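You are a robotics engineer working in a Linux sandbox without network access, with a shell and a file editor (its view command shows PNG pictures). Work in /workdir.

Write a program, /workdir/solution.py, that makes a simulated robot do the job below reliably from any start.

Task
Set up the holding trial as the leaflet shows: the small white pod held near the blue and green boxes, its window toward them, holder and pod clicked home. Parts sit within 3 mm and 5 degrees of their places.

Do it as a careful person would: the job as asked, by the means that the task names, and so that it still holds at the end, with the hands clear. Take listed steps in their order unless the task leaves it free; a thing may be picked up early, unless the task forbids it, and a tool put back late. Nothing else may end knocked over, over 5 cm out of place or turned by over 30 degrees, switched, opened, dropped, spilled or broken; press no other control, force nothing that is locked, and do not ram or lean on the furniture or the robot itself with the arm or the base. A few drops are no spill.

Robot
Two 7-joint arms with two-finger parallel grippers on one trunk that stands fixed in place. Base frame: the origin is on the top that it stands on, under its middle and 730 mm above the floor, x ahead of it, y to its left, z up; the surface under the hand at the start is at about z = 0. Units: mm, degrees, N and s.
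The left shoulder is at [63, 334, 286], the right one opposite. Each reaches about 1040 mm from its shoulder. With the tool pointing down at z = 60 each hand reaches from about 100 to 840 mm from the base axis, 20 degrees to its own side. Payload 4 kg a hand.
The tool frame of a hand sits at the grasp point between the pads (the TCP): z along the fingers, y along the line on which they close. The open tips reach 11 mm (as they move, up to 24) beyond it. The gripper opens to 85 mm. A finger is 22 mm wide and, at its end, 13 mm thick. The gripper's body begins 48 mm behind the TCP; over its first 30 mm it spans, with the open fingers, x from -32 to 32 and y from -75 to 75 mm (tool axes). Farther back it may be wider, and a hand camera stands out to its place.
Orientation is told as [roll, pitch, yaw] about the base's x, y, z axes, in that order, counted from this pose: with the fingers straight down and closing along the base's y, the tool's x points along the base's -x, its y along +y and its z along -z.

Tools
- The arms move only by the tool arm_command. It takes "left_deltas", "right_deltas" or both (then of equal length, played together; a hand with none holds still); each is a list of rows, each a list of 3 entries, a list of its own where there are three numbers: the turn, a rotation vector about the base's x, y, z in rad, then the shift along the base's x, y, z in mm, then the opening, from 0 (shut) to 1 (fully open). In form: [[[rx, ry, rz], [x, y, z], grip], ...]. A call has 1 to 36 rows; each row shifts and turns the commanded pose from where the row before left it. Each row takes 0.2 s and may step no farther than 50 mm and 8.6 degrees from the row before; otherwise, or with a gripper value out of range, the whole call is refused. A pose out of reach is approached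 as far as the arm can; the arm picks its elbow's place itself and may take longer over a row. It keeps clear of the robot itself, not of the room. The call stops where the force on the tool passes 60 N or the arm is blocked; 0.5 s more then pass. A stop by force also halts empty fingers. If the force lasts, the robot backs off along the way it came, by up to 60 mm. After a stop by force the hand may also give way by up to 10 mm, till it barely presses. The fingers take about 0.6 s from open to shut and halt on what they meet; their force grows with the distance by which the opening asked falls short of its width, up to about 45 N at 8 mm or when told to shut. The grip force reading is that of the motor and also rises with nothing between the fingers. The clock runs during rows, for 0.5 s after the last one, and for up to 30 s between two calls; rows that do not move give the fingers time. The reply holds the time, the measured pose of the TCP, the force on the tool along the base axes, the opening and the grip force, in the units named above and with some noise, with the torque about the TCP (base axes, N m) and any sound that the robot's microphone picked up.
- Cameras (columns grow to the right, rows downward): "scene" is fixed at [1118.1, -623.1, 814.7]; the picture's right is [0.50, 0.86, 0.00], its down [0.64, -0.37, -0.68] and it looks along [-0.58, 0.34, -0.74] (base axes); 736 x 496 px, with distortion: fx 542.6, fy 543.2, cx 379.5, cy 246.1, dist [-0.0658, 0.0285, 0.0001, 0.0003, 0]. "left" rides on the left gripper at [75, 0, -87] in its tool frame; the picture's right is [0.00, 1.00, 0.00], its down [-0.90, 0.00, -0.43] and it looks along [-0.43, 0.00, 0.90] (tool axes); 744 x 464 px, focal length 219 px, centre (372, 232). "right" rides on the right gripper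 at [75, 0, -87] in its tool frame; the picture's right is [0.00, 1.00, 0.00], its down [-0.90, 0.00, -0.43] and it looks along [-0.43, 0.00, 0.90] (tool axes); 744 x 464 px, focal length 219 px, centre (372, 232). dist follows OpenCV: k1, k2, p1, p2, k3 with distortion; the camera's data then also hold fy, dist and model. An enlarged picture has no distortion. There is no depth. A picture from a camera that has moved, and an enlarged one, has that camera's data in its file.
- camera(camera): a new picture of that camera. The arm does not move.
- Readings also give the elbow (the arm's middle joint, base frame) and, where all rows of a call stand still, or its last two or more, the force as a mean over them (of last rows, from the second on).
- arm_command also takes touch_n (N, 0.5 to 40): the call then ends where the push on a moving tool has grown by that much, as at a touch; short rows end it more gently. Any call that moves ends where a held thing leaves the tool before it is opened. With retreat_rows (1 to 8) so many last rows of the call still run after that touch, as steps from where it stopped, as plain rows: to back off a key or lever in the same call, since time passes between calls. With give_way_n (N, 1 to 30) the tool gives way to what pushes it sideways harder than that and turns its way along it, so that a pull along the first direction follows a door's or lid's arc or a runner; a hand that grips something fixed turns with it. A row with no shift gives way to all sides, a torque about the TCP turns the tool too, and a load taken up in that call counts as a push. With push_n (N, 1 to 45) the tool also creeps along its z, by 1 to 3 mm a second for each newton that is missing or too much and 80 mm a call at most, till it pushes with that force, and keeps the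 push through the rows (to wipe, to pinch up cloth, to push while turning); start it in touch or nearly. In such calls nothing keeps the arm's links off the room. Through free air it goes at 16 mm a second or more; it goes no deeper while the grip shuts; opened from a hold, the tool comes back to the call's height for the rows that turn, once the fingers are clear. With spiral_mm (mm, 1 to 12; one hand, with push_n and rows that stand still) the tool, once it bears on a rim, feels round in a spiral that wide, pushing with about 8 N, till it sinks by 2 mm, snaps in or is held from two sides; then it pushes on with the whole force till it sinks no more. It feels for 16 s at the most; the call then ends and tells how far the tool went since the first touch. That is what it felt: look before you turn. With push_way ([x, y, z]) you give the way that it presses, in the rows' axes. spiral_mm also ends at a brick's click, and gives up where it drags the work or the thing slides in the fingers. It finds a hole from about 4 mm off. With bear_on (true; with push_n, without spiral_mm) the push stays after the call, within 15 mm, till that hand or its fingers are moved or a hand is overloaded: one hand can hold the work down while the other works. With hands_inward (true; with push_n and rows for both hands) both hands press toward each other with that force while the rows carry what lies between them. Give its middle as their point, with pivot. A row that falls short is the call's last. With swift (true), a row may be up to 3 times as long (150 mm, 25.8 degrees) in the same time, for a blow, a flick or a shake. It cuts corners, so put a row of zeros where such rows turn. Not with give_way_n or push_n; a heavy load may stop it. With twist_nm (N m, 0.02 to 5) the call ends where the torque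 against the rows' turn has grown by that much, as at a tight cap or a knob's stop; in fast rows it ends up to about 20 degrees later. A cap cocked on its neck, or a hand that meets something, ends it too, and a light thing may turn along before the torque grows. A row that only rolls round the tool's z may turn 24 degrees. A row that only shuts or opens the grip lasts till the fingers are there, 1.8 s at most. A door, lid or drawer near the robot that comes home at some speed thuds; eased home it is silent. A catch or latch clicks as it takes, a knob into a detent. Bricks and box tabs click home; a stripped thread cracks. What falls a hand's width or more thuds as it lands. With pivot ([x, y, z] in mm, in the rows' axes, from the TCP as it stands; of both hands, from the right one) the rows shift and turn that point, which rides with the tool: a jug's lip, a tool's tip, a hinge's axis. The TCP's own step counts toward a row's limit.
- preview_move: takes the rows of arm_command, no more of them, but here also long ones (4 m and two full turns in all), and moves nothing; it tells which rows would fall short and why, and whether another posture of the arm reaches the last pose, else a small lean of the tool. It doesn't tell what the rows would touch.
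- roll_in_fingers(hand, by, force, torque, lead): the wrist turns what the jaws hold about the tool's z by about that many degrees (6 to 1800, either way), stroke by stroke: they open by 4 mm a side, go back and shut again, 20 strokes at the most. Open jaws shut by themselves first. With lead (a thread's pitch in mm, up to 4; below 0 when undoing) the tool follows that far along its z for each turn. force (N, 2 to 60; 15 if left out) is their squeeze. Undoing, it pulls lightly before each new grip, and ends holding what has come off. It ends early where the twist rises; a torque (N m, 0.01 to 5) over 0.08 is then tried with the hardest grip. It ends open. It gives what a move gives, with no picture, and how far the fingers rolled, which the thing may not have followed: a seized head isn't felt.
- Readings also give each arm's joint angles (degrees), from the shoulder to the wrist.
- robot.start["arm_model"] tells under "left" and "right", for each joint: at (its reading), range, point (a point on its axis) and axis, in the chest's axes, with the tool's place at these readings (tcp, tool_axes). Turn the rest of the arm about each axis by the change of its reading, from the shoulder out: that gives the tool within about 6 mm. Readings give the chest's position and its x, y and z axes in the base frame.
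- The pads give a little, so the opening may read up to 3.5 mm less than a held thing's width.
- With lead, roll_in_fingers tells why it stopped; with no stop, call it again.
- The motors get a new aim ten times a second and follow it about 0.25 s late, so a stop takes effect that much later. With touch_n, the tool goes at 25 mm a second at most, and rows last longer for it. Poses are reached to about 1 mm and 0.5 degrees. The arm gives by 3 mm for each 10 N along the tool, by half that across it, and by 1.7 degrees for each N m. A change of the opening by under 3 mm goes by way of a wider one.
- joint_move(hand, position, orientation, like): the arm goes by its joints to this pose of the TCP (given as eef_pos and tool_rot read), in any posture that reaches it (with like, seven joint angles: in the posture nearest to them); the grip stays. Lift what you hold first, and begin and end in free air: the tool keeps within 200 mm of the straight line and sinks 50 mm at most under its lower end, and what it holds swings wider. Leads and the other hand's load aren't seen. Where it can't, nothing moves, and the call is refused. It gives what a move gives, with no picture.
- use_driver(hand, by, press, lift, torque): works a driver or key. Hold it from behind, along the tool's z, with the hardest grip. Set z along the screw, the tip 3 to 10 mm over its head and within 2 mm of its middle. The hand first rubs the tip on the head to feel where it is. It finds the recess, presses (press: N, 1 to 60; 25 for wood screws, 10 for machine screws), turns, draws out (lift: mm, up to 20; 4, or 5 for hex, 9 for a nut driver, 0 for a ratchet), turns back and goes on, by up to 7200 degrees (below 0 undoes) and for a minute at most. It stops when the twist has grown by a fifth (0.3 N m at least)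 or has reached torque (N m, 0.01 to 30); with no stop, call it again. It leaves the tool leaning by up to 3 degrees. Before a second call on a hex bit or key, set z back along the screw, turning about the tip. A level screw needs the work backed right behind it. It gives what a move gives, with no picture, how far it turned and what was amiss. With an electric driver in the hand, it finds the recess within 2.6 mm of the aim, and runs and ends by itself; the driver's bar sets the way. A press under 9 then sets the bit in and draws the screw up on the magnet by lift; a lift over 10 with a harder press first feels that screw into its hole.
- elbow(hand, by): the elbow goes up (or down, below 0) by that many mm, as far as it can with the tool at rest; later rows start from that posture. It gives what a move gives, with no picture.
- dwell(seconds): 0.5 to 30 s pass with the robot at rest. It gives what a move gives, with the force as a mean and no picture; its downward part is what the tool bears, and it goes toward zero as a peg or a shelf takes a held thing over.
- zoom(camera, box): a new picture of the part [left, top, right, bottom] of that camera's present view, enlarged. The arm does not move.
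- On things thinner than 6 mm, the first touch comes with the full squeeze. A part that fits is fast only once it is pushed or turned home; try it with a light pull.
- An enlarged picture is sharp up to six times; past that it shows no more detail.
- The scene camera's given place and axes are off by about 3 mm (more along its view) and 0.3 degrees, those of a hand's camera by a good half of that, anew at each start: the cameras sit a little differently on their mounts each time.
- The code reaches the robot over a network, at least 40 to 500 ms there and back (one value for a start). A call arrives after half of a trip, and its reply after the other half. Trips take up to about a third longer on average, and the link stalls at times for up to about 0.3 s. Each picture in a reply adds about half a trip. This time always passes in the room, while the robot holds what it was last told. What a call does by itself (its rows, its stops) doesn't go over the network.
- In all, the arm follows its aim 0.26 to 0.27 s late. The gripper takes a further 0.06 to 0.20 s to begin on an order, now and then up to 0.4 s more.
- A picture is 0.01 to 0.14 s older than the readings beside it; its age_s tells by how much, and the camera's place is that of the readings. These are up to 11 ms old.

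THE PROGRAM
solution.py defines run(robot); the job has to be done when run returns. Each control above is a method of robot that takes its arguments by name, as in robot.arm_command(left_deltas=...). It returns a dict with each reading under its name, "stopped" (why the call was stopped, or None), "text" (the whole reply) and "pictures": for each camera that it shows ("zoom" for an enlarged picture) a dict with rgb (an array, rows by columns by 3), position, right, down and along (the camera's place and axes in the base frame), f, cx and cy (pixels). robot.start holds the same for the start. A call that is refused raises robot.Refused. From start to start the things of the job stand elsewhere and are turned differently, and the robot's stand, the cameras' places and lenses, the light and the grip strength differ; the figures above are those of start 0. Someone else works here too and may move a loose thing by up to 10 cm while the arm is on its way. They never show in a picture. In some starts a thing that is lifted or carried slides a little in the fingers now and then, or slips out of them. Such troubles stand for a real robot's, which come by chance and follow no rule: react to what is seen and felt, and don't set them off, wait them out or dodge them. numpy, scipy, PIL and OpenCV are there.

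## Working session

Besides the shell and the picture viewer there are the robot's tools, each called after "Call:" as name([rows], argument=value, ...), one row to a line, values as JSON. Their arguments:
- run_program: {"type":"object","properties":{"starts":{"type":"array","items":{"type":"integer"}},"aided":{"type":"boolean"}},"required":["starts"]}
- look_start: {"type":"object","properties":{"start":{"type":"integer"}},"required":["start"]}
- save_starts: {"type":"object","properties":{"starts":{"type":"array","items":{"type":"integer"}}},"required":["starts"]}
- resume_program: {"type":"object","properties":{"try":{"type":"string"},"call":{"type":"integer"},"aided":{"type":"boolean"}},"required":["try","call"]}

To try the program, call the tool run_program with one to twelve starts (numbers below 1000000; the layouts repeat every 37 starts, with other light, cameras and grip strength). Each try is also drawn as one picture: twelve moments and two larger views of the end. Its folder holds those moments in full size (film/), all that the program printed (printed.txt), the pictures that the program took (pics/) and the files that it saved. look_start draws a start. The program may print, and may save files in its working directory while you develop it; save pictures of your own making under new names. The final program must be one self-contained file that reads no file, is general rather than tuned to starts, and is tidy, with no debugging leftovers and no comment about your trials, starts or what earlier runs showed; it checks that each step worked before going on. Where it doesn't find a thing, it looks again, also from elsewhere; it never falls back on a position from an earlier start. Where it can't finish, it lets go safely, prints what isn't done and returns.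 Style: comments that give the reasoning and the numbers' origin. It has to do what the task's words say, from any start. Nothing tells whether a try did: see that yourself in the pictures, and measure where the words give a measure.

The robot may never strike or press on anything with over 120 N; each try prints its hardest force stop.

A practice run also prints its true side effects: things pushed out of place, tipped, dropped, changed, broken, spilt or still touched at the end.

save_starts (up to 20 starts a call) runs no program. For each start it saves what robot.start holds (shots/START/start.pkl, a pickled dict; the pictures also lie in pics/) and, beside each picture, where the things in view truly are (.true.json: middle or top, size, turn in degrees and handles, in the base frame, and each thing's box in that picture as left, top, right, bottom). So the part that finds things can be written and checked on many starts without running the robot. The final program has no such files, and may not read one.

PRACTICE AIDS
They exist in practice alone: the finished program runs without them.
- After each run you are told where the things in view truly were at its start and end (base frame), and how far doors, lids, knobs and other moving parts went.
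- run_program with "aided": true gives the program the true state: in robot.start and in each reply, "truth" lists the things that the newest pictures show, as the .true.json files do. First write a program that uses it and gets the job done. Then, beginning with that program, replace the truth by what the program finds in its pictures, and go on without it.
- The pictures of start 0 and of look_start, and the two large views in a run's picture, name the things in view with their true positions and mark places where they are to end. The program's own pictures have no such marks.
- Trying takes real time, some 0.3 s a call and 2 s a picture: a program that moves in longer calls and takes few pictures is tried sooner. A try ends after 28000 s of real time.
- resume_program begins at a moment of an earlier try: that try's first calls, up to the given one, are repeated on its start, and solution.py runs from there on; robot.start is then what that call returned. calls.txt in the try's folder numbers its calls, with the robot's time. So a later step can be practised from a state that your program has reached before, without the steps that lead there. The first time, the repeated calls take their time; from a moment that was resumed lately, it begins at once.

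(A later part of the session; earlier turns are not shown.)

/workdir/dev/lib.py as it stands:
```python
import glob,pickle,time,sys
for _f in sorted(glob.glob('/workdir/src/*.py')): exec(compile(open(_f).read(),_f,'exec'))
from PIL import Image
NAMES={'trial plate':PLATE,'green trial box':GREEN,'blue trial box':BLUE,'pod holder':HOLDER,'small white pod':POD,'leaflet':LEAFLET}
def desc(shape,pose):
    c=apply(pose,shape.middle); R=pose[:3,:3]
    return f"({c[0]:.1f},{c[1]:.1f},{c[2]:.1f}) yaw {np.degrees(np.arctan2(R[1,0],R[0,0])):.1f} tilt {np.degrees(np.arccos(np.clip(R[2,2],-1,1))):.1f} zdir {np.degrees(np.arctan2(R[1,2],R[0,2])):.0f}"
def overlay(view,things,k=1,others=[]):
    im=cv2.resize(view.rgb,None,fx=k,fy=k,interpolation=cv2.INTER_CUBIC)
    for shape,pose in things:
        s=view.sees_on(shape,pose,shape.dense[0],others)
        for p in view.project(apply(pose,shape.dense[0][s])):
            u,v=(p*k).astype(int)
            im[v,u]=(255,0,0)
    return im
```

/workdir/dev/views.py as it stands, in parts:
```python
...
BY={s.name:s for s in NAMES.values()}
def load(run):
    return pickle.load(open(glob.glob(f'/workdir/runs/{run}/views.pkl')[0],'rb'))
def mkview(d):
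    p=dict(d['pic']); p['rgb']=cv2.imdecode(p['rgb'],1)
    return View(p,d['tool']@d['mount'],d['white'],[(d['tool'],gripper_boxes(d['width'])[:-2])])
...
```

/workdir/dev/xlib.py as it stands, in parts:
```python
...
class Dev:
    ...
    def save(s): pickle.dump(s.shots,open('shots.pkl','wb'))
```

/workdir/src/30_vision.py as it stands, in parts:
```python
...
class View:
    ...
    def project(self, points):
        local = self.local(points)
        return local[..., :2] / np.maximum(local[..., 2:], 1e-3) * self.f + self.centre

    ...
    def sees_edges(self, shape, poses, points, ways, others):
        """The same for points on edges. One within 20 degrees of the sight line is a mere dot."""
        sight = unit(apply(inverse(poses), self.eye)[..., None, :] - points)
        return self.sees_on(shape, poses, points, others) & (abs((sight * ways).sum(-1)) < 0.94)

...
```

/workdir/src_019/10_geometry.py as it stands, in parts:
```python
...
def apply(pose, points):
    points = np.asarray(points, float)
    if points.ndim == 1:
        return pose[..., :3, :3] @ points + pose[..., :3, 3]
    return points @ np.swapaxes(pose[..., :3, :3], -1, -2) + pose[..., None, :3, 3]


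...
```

```bash
cd /workdir && grep -v "posture fix" runs/019_start9/log.txt | grep -vE "confirm plate" | cut -c1-200 | sed -n '1,110p'
```

```text
   3.7 c1 overview (0,)
  43.0 c13   search plate v[0, 1, 2, 3] m0.70 e2972 iv3.9 (216.9,-321.9,14.5) y90.0 t0.1 T(215, -320, 17) y90 t0 rival m0.07 e-335  7s
  43.0 c13   search leafl v[0, 1, 2, 3] m0.17 e77 iv0.1 (-86.5,-277.7,100.6) y-82.6 t60.3  rival m0.15 e57  6s
  43.0 c13   search green v[0, 1, 2, 3] m0.68 e1624 iv2.9 (320.6,-517.0,18.8) y104.5 t0.5 T(323, -515, 21) y105 t0 rival m0.58 e1222  40s
  43.0 c13   search blue  v[0, 1, 2, 3] m0.68 e725 iv2.1 (198.6,-537.6,29.5) y72.2 t1.0 T(202, -537, 31) y73 t0 rival m0.61 e577  14s
  43.0 c13   search holde v[0, 1, 2, 3] m0.52 e1021 iv2.7 (84.1,-191.5,53.3) y-63.4 t1.2 T(85, -191, 57) y-68 t0 rival m0.26 e441  28s
  43.0 c13   search pod v[0, 1, 2, 3] m0.51 e667 iv3.2 (351.4,-171.8,24.7) y124.7 t0.9 T(350, -171, 30) y122 t0 rival m0.40 e428  45s
 128.2 c38 calibrated [ 76.55  -1.57 -89.35] (215.1,-320.0,17.0) y90.0 t0.0 T(215, -320, 17) y90 t0
 128.2 c38 STEP green box
 150.2 c49   search green v[8, 9] m0.90 e1105 iv1.4 (322.7,-514.6,20.7) y104.6 t0.2 T(323, -515, 21) y105 t0 rival m0.84 e671  9s
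 150.2 c49   transfer w56 tilt 40->40 tip [ 5.  0. 31.] to (215.1,-356.0,30.0) y90.0 t0.0 q [[-51, 51, 0, 96, -17, 70, -13], [-57, 40, 0, 138, -33, 41, -1]] 3s
 167.4 c55   confirm green v10 m0.84 iv0.65 moved [1.1 0.2] (322.7,-515.5,21.2) y104.5 t0.2 T(323, -515, 21) y105 t0
 178.0 c61   hold v11 m0.83 change [-0.3  0.1  0.6] [0.  0.6 0.1] (323.0,-515.0,50.8) y104.5 t0.2 T(323, -515, 51) y104 t0 3s
 185.3 c64   hold v12 m0.82 change [-0.  0. -0.] [ 0. -0. -0.] (216.1,-354.9,54.3) y89.9 t0.2 T(216, -355, 54) y90 t1 4s
 190.6 c68     arm_command {'touch_n': 5} heard None stopped in row 15 : the force on the tool changed by as mu [215.6, -364.8, 60.2] w 56.2 
 194.7 c69     arm_command {'push_n': 8, 'spiral_mm': 3} heard None stopped in row 3 : it sank and bears again, or is held fro [214.6, -366.2, 54.5] w 56.2 [-0.8, -0.5, -0.1]
 202.1 c71   hold v14 m0.81 change [ 0.  -0.  -0.3] [-0.1  0.6 -0.1] (214.4,-356.8,30.4) y90.0 t0.1 T(215, -356, 30) y90 t0 4s
 202.1 c71   push_home True snapped False err place [1.1 0.1] F [0.0, 0.7, 0.5]
 210.8 c75   confirm green v15 m0.83 iv0.59 moved [0.9 0.3] (214.6,-356.7,30.1) y90.0 t0.3 T(215, -356, 30) y90 t0
 210.8 c75 STEP blue box
 232.6 c87   search blue  v[16, 17] m0.80 e629 iv1.5 (201.5,-537.2,30.7) y72.8 t0.1 T(202, -537, 31) y73 t0 rival m0.49 e349  4s
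 232.6 c87   transfer w50 tilt 20->20 tip [ 0. -2. 35.] to (214.6,-344.9,74.2) y90.0 t0.3 q [[-44, 33, 0, 125, 14, 41, 15], [-4, 21, 0, 137, 2, 43, 3]] 1s
 247.2 c93 !! SETBACK in confirm : the blue box is not where it should be
 247.2 c93 overview (0,)
 292.5 c117   search leafl v[19, 20, 21, 22] m0.12 e39 iv0.0 (-134.6,-366.7,98.2) y-95.8 t60.0 T(-132, -263, 133) y90 t0 rival m0.14 e-6  2s
 292.5 c117   search blue  v[19, 20, 21, 22] m0.72 e855 iv2.2 (239.2,-489.6,30.3) y70.4 t1.2 T(240, -489, 31) y71 t0 rival m0.60 e622  5s
 292.5 c117 STEP green box
 329.2 c129 STEP blue box
 354.9 c141   search blue  v[25, 26] m0.72 e564 iv1.4 (239.9,-489.3,30.6) y71.0 t0.1 T(240, -489, 31) y71 t0 rival m0.47 e375  4s
 354.9 c141   transfer w50 tilt 20->20 tip [ 0. -2. 35.] to (214.7,-344.4,74.0) y90.1 t0.4 q [[-35, 33, 0, 125, 8, 41, 9], [-3, 21, 0, 137, 2, 43, 1]] 1s
 371.2 c148   confirm blue  v27 m0.87 iv0.58 moved [0.5 1.1] (240.0,-489.5,31.1) y71.0 t1.0 T(240, -489, 31) y71 t0
 382.0 c154   hold v28 m0.76 change [-0.9  0.   0.3] [ 0.   1.5 -0.1] (238.2,-490.8,61.2) y71.1 t0.4 T(238, -491, 61) y71 t0 3s
 388.9 c157   hold v29 m0.66 change [-0.1 -0.1  0. ] [ 0.   0.1 -0.1] (213.4,-345.5,99.0) y90.2 t0.4 T(214, -346, 99) y90 t1 3s
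 391.8 c159   confirm green v30 m0.66 iv0.28 moved [0.6 0.5] (215.2,-356.4,30.2) y90.6 t0.3 T(215, -356, 30) y90 t0
 393.9 c161     arm_command {'touch_n': 5} heard None stopped in row 16 : the force on the tool changed by as mu [224.4, -344.6, 104.8] w 49.7 
 418.1 c165   hold v31 m0.67 change [ 0.6  0.1 -1.8] [-0.   0.8  0. ] (215.2,-342.6,74.9) y90.1 t1.6 T(214, -342, 75) y90 t1 3s
 418.1 c165   push_home True snapped False err place [1.7 1.7] F [0.8, -2.0, 1.1]
 426.6 c169   confirm blue  v32 m0.84 iv0.48 moved [1.  0.3] (215.2,-343.6,74.2) y90.3 t0.1 T(214, -343, 74) y90 t0
 426.6 c169 STEP holder
 449.7 c181   search holde v[33, 34] m0.76 e838 iv1.3 (84.9,-190.6,56.2) y-67.6 t0.1 T(85, -191, 57) y-68 t0 rival m0.29 e373  9s
 449.7 c181   transfer: none 1 1s
 449.7 c181   transfer w35 tilt 30->30 tip [ 0. 11. 79.] to (201.9,48.0,56.5) y-150.0 t0.0 q [[48, 26, 0, 136, -17, 47, -11], [44, 28, 0, 129, -65, 32, -45]] 1s
 471.1 c188   confirm holde v35 m0.77 iv0.60 moved [0.6 0.2] (85.0,-190.2,56.6) y-67.7 t0.1 T(85, -191, 57) y-68 t0
 481.8 c194   hold v36 m0.76 change [-0.3 -0.4 -0. ] [-0.1 -0.2  0.2] (85.6,-189.7,86.2) y-67.7 t0.3 T(85, -190, 86) y-68 t1 3s
 491.4 c197   hold v37 m0.65 change [-0.2  0.1  0.1] [-0.  -0.2  0.1] (201.3,49.3,78.3) y-150.2 t0.2 T(201, 49, 78) y-150 t0 4s
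 494.6 c199     arm_command {'touch_n': 3} heard None stopped in row 11 : the force on the tool changed by as mu [214.1, 29.2, 99.8] w 35.8 
 502.7 c201 STEP holder
 524.0 c212   search holde v[38, 39] m0.68 e749 iv1.3 (202.6,49.1,56.2) y-150.0 t0.3 T(202, 49, 57) y-150 t0 rival m0.31 e380  6s
 524.0 c212   transfer w35 tilt 10->10 tip [  0. -10.  81.] to (215.1,-253.5,72.5) y90.0 t0.0 q [[76, 34, 0, 102, 9, 52, 38], [18, 11, 0, 140, -5, 39, -14]] 3s
 537.5 c217   confirm holde v40 m0.75 iv0.56 moved [0.5 0.4] (202.9,49.0,56.5) y-150.1 t0.7 T(202, 49, 57) y-150 t0
 547.5 c223   hold v41 m0.69 change [ 0.1  0.  -0. ] [ 0.9  0.3 -0.1] (203.8,48.6,86.4) y-150.1 t0.9 T(204, 49, 86) y-150 t1 4s
 559.6 c227   hold v42 m0.58 change [ 0.2 -0.2 -0.1] [ 0.3  0.3 -0. ] (214.9,-252.6,108.7) y90.0 t0.3 T(215, -252, 108) y90 t0 4s
 565.2 c231     arm_command {'touch_n': 5} heard None stopped in row 14 : the force on the tool changed by as mu [230.2, -251.9, 137.6] w 36.1 
 588.7 c235   hold v44 m0.55 change [-1.9 -0.4 -2. ] [ 0.5 -2.5 -0.3] (213.1,-251.5,90.1) y90.3 t2.1 T(213, -251, 91) y90 t3 3s
 588.7 c235   push_home False snapped False err place [17.8  2.2] F [-0.5, 0.4, 0.0]
 597.0 c240   hold v45 m0.62 change [-0.  -0.3 -0.1] [ 0.6  0.  -0.1] (215.3,-253.0,108.2) y90.0 t0.9 T(215, -253, 108) y90 t1 3s
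 602.1 c244     arm_command {'touch_n': 5} heard None stopped in row 15 : the force on the tool changed by as mu [229.7, -253.4, 133.3] w 35.6 
 606.0 c245     arm_command {'push_n': 8, 'spiral_mm': 3} heard None stopped in row 3 : it sank and bears again, or is held fro [230.1, -253.5, 122.6] w 35.6 [0.5, -0.2, -6.0]
 610.9 c247   hold v47 m0.56 change [ 0.  -0.1  0. ] [ 0.2  0.  -0.1] (215.6,-254.2,77.5) y90.0 t0.3 T(216, -254, 78) y90 t1 3s
 613.8 c249     arm_command {'touch_n': 24} heard snap None [231.4, -252.0, 106.4] w 35.6 
 620.3 c252   hold v48 m0.59 change [ -0.1   0.4 -11.2] [-0.4  1.   0. ] (218.5,-252.6,72.3) y90.2 t1.1 T(217, -253, 73) y90 t2 4s
 620.3 c252   push_home False snapped True err place [3.5 1.1] F [-0.2, 0.9, 0.7]
 620.3 c253     arm_command {} heard pop None [231.0, -252.4, 137.1] w 35.6 
 628.6 c257   hold v49 m0.57 change [-1.   0.2 -1.1] [-0.1 -2.7 -0. ] (214.9,-253.8,109.2) y90.0 t2.6 T(214, -254, 109) y90 t2 3s
 631.4 c259 !! SETBACK in insert : the holder has slid too far in the fingers
 645.2 c263   hold v51 m0.60 change [-0.1 -0.  -0.1] [ 0.1 -0.   0.1] (201.9,46.3,77.6) y-90.3 t0.2 T(202, 46, 77) y-90 t1 3s
 648.7 c265     arm_command {'touch_n': 3} heard None stopped in row 10 : the force on the tool changed by as mu [188.4, 47.3, 90.6] w 35.6 
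 656.8 c267 overview (0,)
 706.9 c292   search leafl v[52, 53, 54, 55] m0.17 e82 iv0.1 (-85.2,-282.4,96.0) y-82.3 t59.9 T(-132, -263, 133) y90 t0 rival m0.05 e-9  2s
 706.9 c292 STEP blue box
 733.6 c303 STEP holder
 758.5 c315   search holde v[58, 59] m0.71 e797 iv1.3 (201.8,48.0,56.1) y-90.2 t0.6 T(201, 48, 57) y-90 t0 rival m0.32 e440  6s
 758.5 c315   transfer w35 tilt 11->10 tip [  0. -10.  81.] to (215.1,-253.5,72.5) y90.0 t0.0 q [[79, 28, 0, 115, 18, 37, 87], [18, 11, 0, 140, -5, 39, -14]] 1s
 783.6 c322   confirm holde v60 m0.72 iv0.56 moved [0.5 0.5] (201.4,48.3,56.3) y-90.0 t0.3 T(201, 48, 57) y-90 t0
 794.5 c328   hold v61 m0.67 change [-0.3  0.2 -0.2] [ 0.6  0.1 -0.1] (200.8,48.3,85.8) y-89.9 t0.4 T(201, 48, 86) y-90 t0 3s
 810.0 c333   hold v62 m0.60 change [-0.1 -0.   0. ] [0. 0. 0.] (215.6,-251.7,107.4) y90.2 t0.3 T(216, -252, 107) y90 t0 4s
 815.7 c337     arm_command {'touch_n': 5} heard None stopped in row 14 : the force on the tool changed by as mu [229.2, -252.4, 136.8] w 35.9 
 819.4 c338     arm_command {'push_n': 8, 'spiral_mm': 3} heard None stopped in row 3 : it sank and bears again, or is held fro [229.1, -253.3, 125.2] w 35.9 [0.1, -1.0, -11.7]
 825.5 c340   hold v64 m0.63 change [ 0.2 -0.  -0. ] [ 0.1  0.3 -0. ] (215.4,-253.5,78.0) y89.9 t0.2 T(215, -253, 78) y90 t0 4s
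 828.8 c342     arm_command {'touch_n': 24} heard snap None [230.3, -253.3, 104.6] w 35.8 
 835.3 c345   hold v65 m0.57 change [ -3.2  -0.4 -10.8] [-0.2  2.9 -0.1] (215.3,-253.5,68.5) y90.0 t3.2 T(216, -254, 73) y90 t1 4s
 835.3 c345   push_home False snapped True err place [4.  3.2] F [-0.7, -0.5, 0.2]
 835.3 c346     arm_command {} heard pop None [230.2, -252.8, 134.1] w 35.8 
 843.8 c350   hold v66 m0.65 change [-1.4 -0.2 -0.6] [ 0.2 -2.4 -0.1] (213.5,-253.9,108.8) y90.1 t2.5 T(216, -254, 112) y90 t3 3s
 848.7 c354     arm_command {'touch_n': 5} heard None stopped in row 17 : the force on the tool changed by as mu [230.9, -254.3, 121.6] w 35.1 
 854.2 c356   hold v68 m0.64 change [ 0.5 -0.2 -0.2] [ 0.2  0.5 -0. ] (215.0,-253.5,86.8) y90.1 t0.2 T(217, -254, 90) y90 t2 3s
 856.9 c358     arm_command {'touch_n': 24} heard None stopped in row 19 : the force on the tool changed by as mu [233.2, -254.4, 100.8] w 36.1 
 863.0 c360   hold v69 m0.66 change [-2.9  0.1 -9.2] [ 0.2 -2.5 -0.1] (215.7,-254.2,75.5) y90.3 t1.8 T(218, -254, 78) y90 t3 4s
 863.0 c360   push_home False snapped False err place [3.1 1.8] F [1.1, -2.0, -2.1]
 870.9 c365   hold v70 m0.65 change [ 0.3 -0.2  0.1] [ 0.4  0.2 -0.1] (215.8,-253.2,108.7) y90.2 t0.4 T(218, -253, 111) y90 t1 3s
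 873.5 c367 !! SETBACK in insert : the holder has slid too far in the fingers
 883.8 c371   hold v72 m0.55 change [0.1 0.1 0. ] [-0. -0. -0.] (272.9,-544.8,77.3) y89.8 t0.1 T(275, -545, 80) y89 t1 3s
 886.5 c373     arm_command {'touch_n': 3} heard None stopped in row 13 : the force on the tool changed by as mu [290.7, -545.0, 80.2] w 36.1 
 895.2 c375 overview (0,)
 941.3 c400   search leafl v[73, 74, 75, 76] m0.17 e79 iv0.1 (-107.8,-266.7,99.3) y-85.5 t60.2 T(-132, -263, 133) y90 t0 rival m0.18 e11  1s
 941.3 c400 STEP blue box
 969.9 c412 STEP holder
 994.4 c424   search holde v[79, 80] m0.77 e818 iv1.3 (276.5,-543.1,56.3) y89.5 t0.4 T(277, -543, 57) y89 t0 rival m0.27 e377  2s
 994.4 c424   transfer w35 tilt 10->10 tip [  0. -10.  81.] to (215.1,-253.5,72.5) y90.0 t0.0 q [[-37, 25, 0, 120, 9, 43, 30], [18, 11, 0, 140, -5, 39, -14]] 1s
1009.1 c430   confirm holde v81 m0.71 iv0.56 moved [0.4 0.6] (276.4,-543.5,56.4) y89.6 t0.8 T(277, -543, 57) y89 t0
1019.8 c436   hold v82 m0.68 change [ 0.5  0.2 -0.9] [ 0.6  0.4 -0.2] (277.8,-543.4,86.4) y89.5 t0.7 T(277, -543, 86) y89 t1 3s
1029.2 c440   hold v83 m0.64 change [ 1.  -0.3 -2. ] [-0.1 -0.2  0. ] (214.9,-252.4,110.2) y89.9 t0.1 T(213, -253, 108) y90 t1 3s
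1033.8 c444     arm_command {'touch_n': 5} heard None stopped in row 13 : the force on the tool changed by as mu [227.4, -253.5, 136.5] w 35.4 
1037.2 c445     arm_command {'push_n': 8, 'spiral_mm': 3} heard None stopped in row 3 : it sank and bears again, or is held fro [228.1, -252.7, 125.0] w 35.4 [0.8, 0.7, -11.5]
1042.4 c447   hold v85 m0.63 change [ 0.7 -0.2  0. ] [ 0.2  1.2 -0.1] (216.0,-252.9,80.3) y90.2 t0.6 T(214, -253, 78) y90 t1 3s
1045.0 c449     arm_command {'touch_n': 24} heard snap None [228.3, -253.7, 105.6] w 35.4 
1051.8 c452   hold v86 m0.61 change [-4.4 -0.2 -8.6] [ 0.1  0.8 -0. ] (213.6,-253.5,70.2) y90.3 t1.1 T(215, -254, 73) y90 t0 3s
1051.8 c452   push_home False snapped True err place [2.8 1.1] F [0.1, 0.9, -0.1]
1051.8 c453     arm_command {} heard pop None [227.5, -254.0, 135.3] w 35.4 
1059.6 c457   hold v87 m0.67 change [-0. -0. -0.] [ 0.1  0.  -0. ] (214.9,-253.8,108.8) y89.8 t0.2 T(217, -254, 111) y90 t1 2s
```

```bash
cd /workdir && for r in 019_start2 019_start30 019_start26 019_start33; do echo == $r; sed -n '/STEP holder/,$p' runs/$r/log.txt | grep -vE "posture fix|search|STEP|confirm plate" | cut -c1-190; done
```

```text
== 019_start2
 344.0 c141   transfer w45 tilt 0->0 tip [ 0.  0. 71.] to (578.5,-345.7,72.5) y135.0 t0.0 q [[-17, 30, 0, 113, 0, 38, 124], [-2, 40, 0, 88, 0, 53, 137]] 3s
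 362.7 c148   confirm holde v29 m0.75 iv0.56 moved [0.2 0.5] (442.7,-443.8,57.0) y107.2 t0.7 T(443, -444, 57) y107 t0
 372.2 c154   hold v30 m0.76 change [0.3 0.1 0.1] [-0.2  0.4 -0. ] (442.6,-443.1,86.0) y107.0 t0.3 T(443, -443, 86) y107 t0 4s
 378.9 c157   hold v31 m0.76 change [ 0.1  0.2 -0. ] [-0.2  0.3 -0. ] (578.3,-345.3,106.9) y134.9 t0.4 T(578, -345, 107) y135 t0 3s
 383.2 c161     arm_command {'touch_n': 5} heard None stopped in row 19 : the force on the tool changed by as mu [578.9, -345.0, 118.6] w 44.7 
 388.8 c163   hold v33 m0.77 change [ 0.3 -0.1 -0.2] [ 0.1  0.2 -0. ] (578.4,-345.0,83.4) y135.0 t0.3 T(579, -345, 83) y135 t0 3s
 391.3 c165     arm_command {'touch_n': 24} heard snap None [580.0, -345.9, 106.6] w 44.7 
 398.0 c168   hold v34 m0.72 change [-0.4  0.  -2.1] [ 0.2  0.5 -0. ] (580.2,-345.9,72.4) y135.0 t0.2 T(579, -346, 73) y135 t1 5s
 398.0 c168   push_home True snapped True err place [1.6 0.2] F [0.1, 0.1, -0.5]
 405.8 c172   confirm holde v35 m0.77 iv0.50 moved [0.9 0.6] (579.3,-345.9,73.0) y135.0 t0.6 T(579, -346, 73) y135 t1
 425.2 c184   transfer w38 tilt 1->1 tip [-10.   0.  28.] to (580.1,-346.4,122.2) y135.0 t0.6 q [[10, 52, 0, 75, 0, 53, -63], [-3, 39, 0, 83, 0, 60, -42]] 2s
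 441.5 c191   confirm pod v38 m0.67 iv0.70 moved [0.2 0.5] (630.4,-222.3,29.9) y128.0 t0.4 T(631, -222, 30) y128 t0
 450.9 c197   hold v39 m0.58 change [-0.6  0.2 -0.2] [-0.  -0.3  0. ] (628.7,-222.8,59.4) y128.0 t0.2 T(629, -223, 59) y128 t0 3s
 458.2 c200   hold v40 m0.61 change [-0.2 -0.   0.2] [ 0.  -0.1  0. ] (579.9,-346.1,176.0) y134.9 t0.6 T(580, -346, 176) y135 t1 2s
 460.8 c202   confirm holde v41 m0.73 iv0.29 moved [0.3 0.4] (579.2,-345.6,73.1) y134.7 t0.8 T(579, -346, 73) y135 t1
 470.3 c205     arm_command {'touch_n': 5} heard snap stopped in row 3 : the force on the tool changed by as muc [587.2, -352.9, 144.9] w 38.0 
 472.7 c207   hold v42 m0.56 change [0.  0.  0.1] [-0.   0.1 -0. ] (579.7,-345.9,122.2) y134.9 t0.4 T(580, -346, 122) y135 t1 5s
 475.4 c209     arm_command {'touch_n': 24} heard None stopped in row 13 : the force on the tool changed by as mu [587.7, -353.3, 144.7] w 38.0 
 479.6 c211   hold v43 m0.54 change [-0. -0.  0.] [-0.  0. -0.] (580.2,-346.2,122.0) y134.9 t0.2 T(581, -346, 123) y135 t1 3s
 479.6 c211   push_home True snapped True err place [1.4 0.3] F [1.7, -1.1, -0.2]
 487.6 c215   confirm pod v44 m0.78 iv0.61 moved [0.5 0.3] (580.4,-346.0,122.4) y134.7 t0.8 T(581, -346, 123) y135 t1
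 524.1 c238 END {'green': ((651, -418, 30), 135.0, 0), 'blue ': ((642, -409, 74), -45.0, 0), 'holde': ((579, -346, 73), 135.0, 1), 'pod': ((581, -346, 123), 135.0, 1), 'leafl': ((342, -562, 
== 019_start30
 312.2 c127   transfer w45 tilt 0->0 tip [ 0.  0. 71.] to (543.4,-310.2,72.5) y135.0 t0.0 q [[-10, 30, 0, 112, 0, 38, -100], [2, 36, 0, 95, 0, 49, -47]] 2s
 330.8 c134   confirm holde v26 m0.79 iv0.59 moved [0.4 0.4] (461.2,-399.4,56.6) y69.7 t0.3 T(461, -399, 57) y70 t0
 340.5 c140   hold v27 m0.71 change [ 0.  -0.2 -0.1] [0.2 0.1 0. ] (460.6,-399.4,86.9) y69.8 t0.2 T(460, -399, 87) y70 t0 3s
 350.5 c144   hold v28 m0.74 change [ 0.1 -0.  -0.1] [-0.  0. -0.] (543.5,-309.8,108.6) y134.7 t0.1 T(543, -309, 108) y135 t0 3s
 355.3 c148     arm_command {'touch_n': 5} heard None stopped in row 20 : the force on the tool changed by as mu [544.1, -310.7, 119.9] w 45.0 
 361.1 c150   hold v30 m0.72 change [-0.1  0.1 -0.1] [-0.1 -0.2 -0. ] (543.7,-310.3,82.9) y134.7 t0.3 T(543, -310, 82) y135 t0 4s
 364.1 c152     arm_command {'touch_n': 24} heard snap None [545.4, -311.0, 104.6] w 45.0 
 370.7 c155   hold v31 m0.72 change [-1.2 -0.  -5.2] [-0.2 -1.   0.1] (544.5,-309.9,72.8) y134.8 t0.2 T(544, -310, 73) y135 t1 4s
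 370.7 c155   push_home True snapped True err place [1.2 0.3] F [-1.5, -0.7, 0.2]
 378.5 c159   confirm holde v32 m0.80 iv0.52 moved [1.  0.5] (544.3,-309.9,72.8) y134.6 t0.3 T(544, -310, 73) y135 t1
 399.7 c171   transfer: none 1 1s
 399.7 c171   transfer w38 tilt 18->0 tip [ 0.  0. 28.] to (313.8,16.1,14.0) y150.0 t90.0 q [[20, 35, 0, 122, 47, 22, -143], [53, 39, 0, 109, 0, 32, 97]] 1s
 423.0 c178   confirm pod v35 m0.70 iv0.64 moved [0.3 0.8] (472.0,-278.3,22.7) y-45.3 t76.1 T(472, -278, 23) y-45 t76
 432.1 c184   hold v36 m0.72 change [-0.2 -0.1 -0.1] [ 0.1  0.  -0.1] (472.8,-278.4,52.6) y-44.7 t76.1 T(473, -278, 53) y-42 t76 3s
 448.2 c189   hold v37 m0.69 change [0. 0. 0.] [ 0.1 -0.1 -0. ] (315.0,16.3,34.2) y-73.1 t90.1 T(315, 16, 35) y-93 t90 3s
 451.2 c191     arm_command {'touch_n': 3} heard None stopped in row 11 : the force on the tool changed by as mu [315.9, 15.5, 36.5] w 38.4 
 481.0 c205   transfer: none 1 1s
 481.0 c205   transfer w38 tilt 38->50 tip [-6.  0. 34.] to (273.8,56.1,30.0) y120.0 t0.0 q [[81, 49, 0, 104, 46, 53, -148], [25, 50, 0, 120, -76, 52, -13]] 1s
 500.3 c212   confirm pod v40 m0.44 iv0.64 moved [0.4 0.7] (314.6,16.7,13.4) y148.3 t89.1 T(315, 16, 14) y-30 t90
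 510.1 c218   hold v41 m0.39 change [-0.1 -0.3  0.2] [-0.1 -0.   0. ] (314.2,16.1,43.1) y160.4 t89.4 T(314, 16, 44) y-75 t90 3s
 521.5 c222   hold v42 m0.75 change [ 0.3  0.1 -0.2] [-0.   0.1  0.1] (273.9,56.1,49.4) y120.2 t0.2 T(274, 56, 50) y120 t1 3s
 524.1 c224     arm_command {'touch_n': 3} heard None stopped in row 11 : the force on the tool changed by as mu [285.4, 36.6, 49.3] w 38.0 
 555.8 c239   transfer w38 tilt 0->0 tip [-10.  -0.  28.] to (544.9,-310.2,122.0) y134.6 t0.3 q [[60, 38, 0, 107, 0, 35, 61], [1, 34, 0, 91, 0, 55, 133]] 1s
 570.1 c245   confirm pod v45 m0.77 iv0.57 moved [0.4 0.3] (273.8,55.7,29.6) y120.6 t0.3 T(274, 56, 30) y120 t0
 579.4 c251   hold v46 m0.74 change [ 0.2 -0.2  0.1] [0.  0.3 0. ] (273.8,56.1,58.8) y120.5 t0.2 T(274, 56, 59) y120 t0 4s
 589.9 c254   hold v47 m0.75 change [ 0.2  0.1 -0.3] [-0.1  0.   0.1] (545.3,-310.1,178.8) y134.4 t0.3 T(545, -310, 179) y134 t0 3s
 593.1 c256   confirm holde v48 m0.69 iv0.34 moved [0.7 0.2] (543.7,-309.5,72.8) y134.6 t0.5 T(544, -310, 73) y135 t1
 594.9 c258     arm_command {'touch_n': 5} heard None stopped in row 32 : the force on the tool changed by as mu [552.4, -317.2, 156.6] w 37.7 
 602.0 c259     arm_command {'push_n': 8, 'spiral_mm': 3} heard snap stopped in row 3 : it sank and bears again, or is held fro [552.8, -317.1, 143.8] w 37.7 [-0.1, 0.1, -12.3]
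 606.2 c261   hold v49 m0.67 change [-0. -0. -0.] [-0.  -0.1  0. ] (545.2,-310.2,122.1) y135.0 t1.0 T(545, -310, 122) y135 t1 3s
 608.9 c263     arm_command {'touch_n': 24} heard None stopped in row 12 : the force on the tool changed by as mu [552.7, -318.1, 143.5] w 37.7 
 613.1 c265   hold v50 m0.69 change [-0.2  0.1 -0.4] [ 0.1  0.3 -0.1] (545.5,-311.1,122.1) y134.6 t0.3 T(545, -311, 123) y135 t1 4s
 613.1 c265   push_home True snapped True err place [2.  0.5] F [2.0, -0.6, -0.7]
 620.7 c269   confirm pod v51 m0.68 iv0.41 moved [0.8 0.3] (545.0,-311.0,122.1) y134.8 t0.5 T(545, -311, 123) y135 t1
 660.0 c292 END {'green': ((616, -383, 30), 135.0, 0), 'blue ': ((608, -374, 74), -45.0, 0), 'holde': ((544, -310, 73), 135.0, 1), 'pod': ((545, -311, 123), 135.0, 1), 'leafl': ((363, -543, 
== 019_start26
 279.2 c123   transfer w45 tilt 20->20 tip [ 4.  0. 70.] to (401.8,-168.7,72.5) y135.0 t0.0 q [[30, 22, 0, 138, -20, 37, -21], [11, 33, 0, 108, -21, 53, -41]] 2s
 297.8 c130   confirm holde v26 m0.84 iv0.67 moved [0.2 0.8] (181.6,-181.5,56.4) y171.2 t0.4 T(182, -181, 57) y171 t0
 307.2 c136   hold v27 m0.76 change [-0.3 -0.  -0.3] [-0.1 -0.1  0. ] (181.4,-181.5,86.5) y171.4 t0.4 T(182, -182, 86) y171 t0 3s
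 314.4 c139   hold v28 m0.77 change [ 0.1 -0.1 -0.1] [ 0.1  0.  -0.1] (402.5,-169.5,107.0) y135.1 t0.1 T(402, -170, 107) y135 t0 3s
 319.0 c143     arm_command {'touch_n': 5} heard None stopped in row 19 : the force on the tool changed by as mu [404.8, -171.9, 116.5] w 45.2 
 324.5 c145   hold v30 m0.71 change [ 0.1 -0.1 -0.1] [0.1 0.  0. ] (401.8,-168.7,83.7) y135.0 t0.1 T(402, -169, 83) y135 t0 4s
 327.2 c147     arm_command {'touch_n': 24} heard snap None [405.9, -172.4, 96.1] w 44.8 
 334.0 c150   hold v31 m0.70 change [-3.5  0.  -8.9] [-0.1  0.5  0. ] (402.6,-169.0,72.7) y135.0 t0.6 T(402, -169, 73) y135 t0 4s
 334.0 c150   push_home True snapped True err place [0.9 0.6] F [-0.3, 0.3, 0.6]
 341.7 c154   confirm holde v32 m0.83 iv0.60 moved [0.1 0.3] (402.0,-168.7,72.6) y135.1 t0.3 T(402, -169, 73) y135 t0
 365.0 c167   transfer w38 tilt 0->0 tip [-10.  -0.  28.] to (402.4,-168.8,121.8) y135.1 t0.3 q [[56, 34, 0, 116, 1, 31, -146], [24, 23, 0, 112, 0, 45, 111]] 2s
 388.9 c174   confirm pod v35 m0.49 iv0.57 moved [0.5 0.5] (280.7,-17.1,34.3) y-90.0 t0.1 T(281, -17, 34) y-90 t0
 398.6 c180   hold v36 m0.83 change [-0.2 -0.1  0.4] [ 0.2  0.1 -0. ] (280.6,-17.9,63.0) y-90.0 t0.1 T(281, -18, 63) y-90 t0 5s
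 416.7 c185   hold v37 m0.73 change [0.1 0.  0. ] [0.  0.2 0. ] (402.0,-167.6,178.1) y134.8 t0.4 T(402, -168, 178) y135 t0 4s
 419.7 c187   confirm holde v38 m0.69 iv0.33 moved [0.2 0.3] (402.1,-168.6,72.6) y134.9 t0.0 T(402, -169, 73) y135 t0
 421.3 c189     arm_command {'touch_n': 5} heard None stopped in row 31 : the force on the tool changed by as mu [410.0, -175.1, 157.2] w 38.2 
 428.3 c190     arm_command {'push_n': 8, 'spiral_mm': 3} heard snap stopped in row 3 : it sank and bears again, or is held fro [410.8, -175.2, 144.9] w 38.2 [0.4, -0.6, -12.2]
 432.1 c192   hold v39 m0.59 change [-0.   0.  -0.1] [-0.  -0.1 -0. ] (403.3,-168.0,122.7) y134.9 t0.7 T(403, -168, 122) y135 t1 4s
 434.9 c194     arm_command {'touch_n': 24} heard None stopped in row 9 : the force on the tool changed by as muc [410.2, -176.4, 144.5] w 38.2 
 438.4 c196   hold v40 m0.62 change [-0.2 -0.  -0.2] [-0.   0.2 -0. ] (403.2,-169.4,122.5) y134.8 t0.3 T(403, -169, 122) y135 t0 3s
 438.4 c196   push_home True snapped True err place [1.3 0.3] F [0.5, -0.5, -0.7]
 446.1 c200   confirm pod v41 m0.69 iv0.41 moved [0.6 0.2] (402.6,-169.3,122.1) y135.2 t0.2 T(403, -169, 122) y135 t0
 489.7 c225 END {'green': ((474, -241, 30), 135.0, 0), 'blue ': ((465, -233, 74), -45.0, 0), 'holde': ((402, -169, 73), 135.0, 0), 'pod': ((403, -169, 122), 135.0, 0), 'leafl': ((324, -517, 
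== 019_start33
 318.3 c126 overview (0,)
 396.4 c162   transfer w45 tilt 29->50 tip [ 7.  0. 74.] to (472.7,-239.5,72.5) y135.0 t0.0 q [[11, 49, 0, 93, -7, 66, -21], [-8, 58, 0, 73, -27, 92, 153]] 3s
 408.6 c168   confirm holde v33 m0.70 iv0.52 moved [0.5 0.3] (383.4,-216.6,26.8) y-38.1 t78.3 T(383, -217, 27) y-37 t78
 418.0 c174   hold v34 m0.68 change [-0.  -0.1 -0.1] [ 0.1 -0.1 -0.3] (383.3,-217.9,56.0) y-38.1 t78.4 T(383, -218, 56) y-37 t78 4s
 432.6 c179   hold v35 m0.78 change [-0.1  0.1  0.1] [ 0.  -0.1 -0.1] (469.1,-240.7,106.4) y135.1 t0.2 T(469, -241, 106) y135 t1 3s
 436.8 c183     arm_command {'touch_n': 5} heard None stopped in row 15 : the force on the tool changed by as mu [479.7, -247.9, 121.9] w 45.4 
 440.4 c184     arm_command {'push_n': 8, 'spiral_mm': 3} heard None stopped in row 3 : it sank and bears again, or is held fro [479.6, -248.4, 110.5] w 45.4 [0.3, -0.1, -11.3]
 444.6 c186   hold v37 m0.76 change [-0.   0.   0.1] [-0.   0.1 -0. ] (472.0,-240.5,78.2) y134.8 t0.7 T(472, -240, 78) y135 t1 3s
 447.5 c188     arm_command {'touch_n': 24} heard snap stopped in row 13 : the force on the tool changed by as mu [481.0, -247.2, 105.0] w 45.4 
 451.8 c190   hold v38 m0.77 change [0.1 0.  0.1] [-0.  -0.   0.1] (472.3,-239.4,72.7) y134.9 t0.3 T(472, -239, 73) y135 t0 3s
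 451.8 c190   push_home True snapped True err place [0.5 0.3] F [1.2, 0.4, -2.1]
 459.8 c194   confirm holde v39 m0.78 iv0.54 moved [0.7 0.4] (472.3,-239.0,72.8) y134.8 t0.4 T(472, -239, 73) y135 t0
 497.6 c212   transfer w38 tilt 9->0 tip [-10.  -0.  28.] to (472.3,-239.5,122.0) y134.8 t0.4 q [[25, 37, 0, 110, -14, 37, 37], [11, 27, 0, 105, 0, 48, 124]] 2s
 521.7 c219   confirm pod v43 m0.69 iv0.57 moved [0.3 0.2] (410.6,-106.5,32.3) y50.0 t9.3 T(411, -106, 33) y50 t9
 531.1 c225   hold v44 m0.58 change [-0.4 -0.3  0.7] [0.2 0.2 0.1] (409.3,-106.2,63.0) y49.9 t9.6 T(410, -106, 64) y50 t10 4s
 541.9 c229   hold v45 m0.73 change [ 0.2  0.2 -0.3] [0.1 0.1 0.1] (471.7,-237.0,176.9) y134.7 t0.3 T(471, -237, 178) y135 t0 3s
 544.5 c231   confirm holde v46 m0.57 iv0.33 moved [0.3 0.2] (472.5,-239.0,72.8) y134.9 t0.4 T(472, -239, 73) y135 t0
 554.1 c234     arm_command {'touch_n': 5} heard snap stopped in row 4 : the force on the tool changed by as muc [479.0, -246.6, 143.1] w 37.8 
 556.9 c236   hold v47 m0.58 change [ 0.1 -0.  -0.1] [-0.  0.  0.] (472.1,-239.6,121.8) y134.8 t0.3 T(472, -239, 122) y135 t1 3s
 559.3 c238     arm_command {'touch_n': 24} heard None stopped in row 10 : the force on the tool changed by as mu [479.6, -247.1, 143.0] w 37.8 
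 563.0 c240   hold v48 m0.59 change [ 0.1 -0.  -0.1] [-0.  0.  0.] (472.5,-239.9,121.8) y134.8 t0.1 T(473, -240, 122) y135 t0 3s
 563.0 c240   push_home True snapped True err place [0.5 0.2] F [2.4, -1.3, 0.4]
 570.8 c244   confirm pod v49 m0.68 iv0.41 moved [0.2 0.2] (472.5,-239.7,121.9) y134.9 t0.3 T(472, -240, 122) y135 t0
 612.2 c267 END {'green': ((545, -311, 30), 135.0, 0), 'blue ': ((537, -303, 74), -46.0, 0), 'holde': ((472, -239, 73), 135.0, 0), 'pod': ((472, -240, 122), 135.0, 0), 'leafl': ((357, -539, 
```

```bash
cd /workdir && cat > dev/z1.py <<'E'
exec(open('/workdir/dev/views.py').read().split("if __name__")[0])
ims=[]
for a in sys.argv[1:]:
    run,i=a.split(':'); d=load(run)['views'][int(i)]; v=mkview(d)
    sh=BY[d['held']]; p=d['tool']@d['hold']; k=3
    im=cv2.resize(v.rgb,None,fx=k,fy=k,interpolation=cv2.INTER_CUBIC); im=(255*(im/255.)**0.6).astype(np.uint8)
    s=v.sees_edges(sh,p,*sh.dense,[]); px=v.project(apply(p,sh.dense[0][s]))*k
    for x in px: cv2.circle(im,(int(x[0]),int(x[1])),2,(255,0,0),-1)
    c=px.mean(0).astype(int); x0=np.clip(c[0]-450,0,im.shape[1]-900); y0=np.clip(c[1]-450,0,im.shape[0]-900)
    ims.append(im[y0:y0+900,x0:x0+900])
while len(ims)%2: ims.append(ims[0]*0)
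Image.fromarray(np.vstack([np.hstack(ims[k:k+2]) for k in range(0,len(ims),2)])).save('/workdir/v.png')
E
OMP_NUM_THREADS=1 python dev/z1.py 019_start13:28 019_start13:55 019_start9:42 019_start33:35
```

```text
(no output)
```

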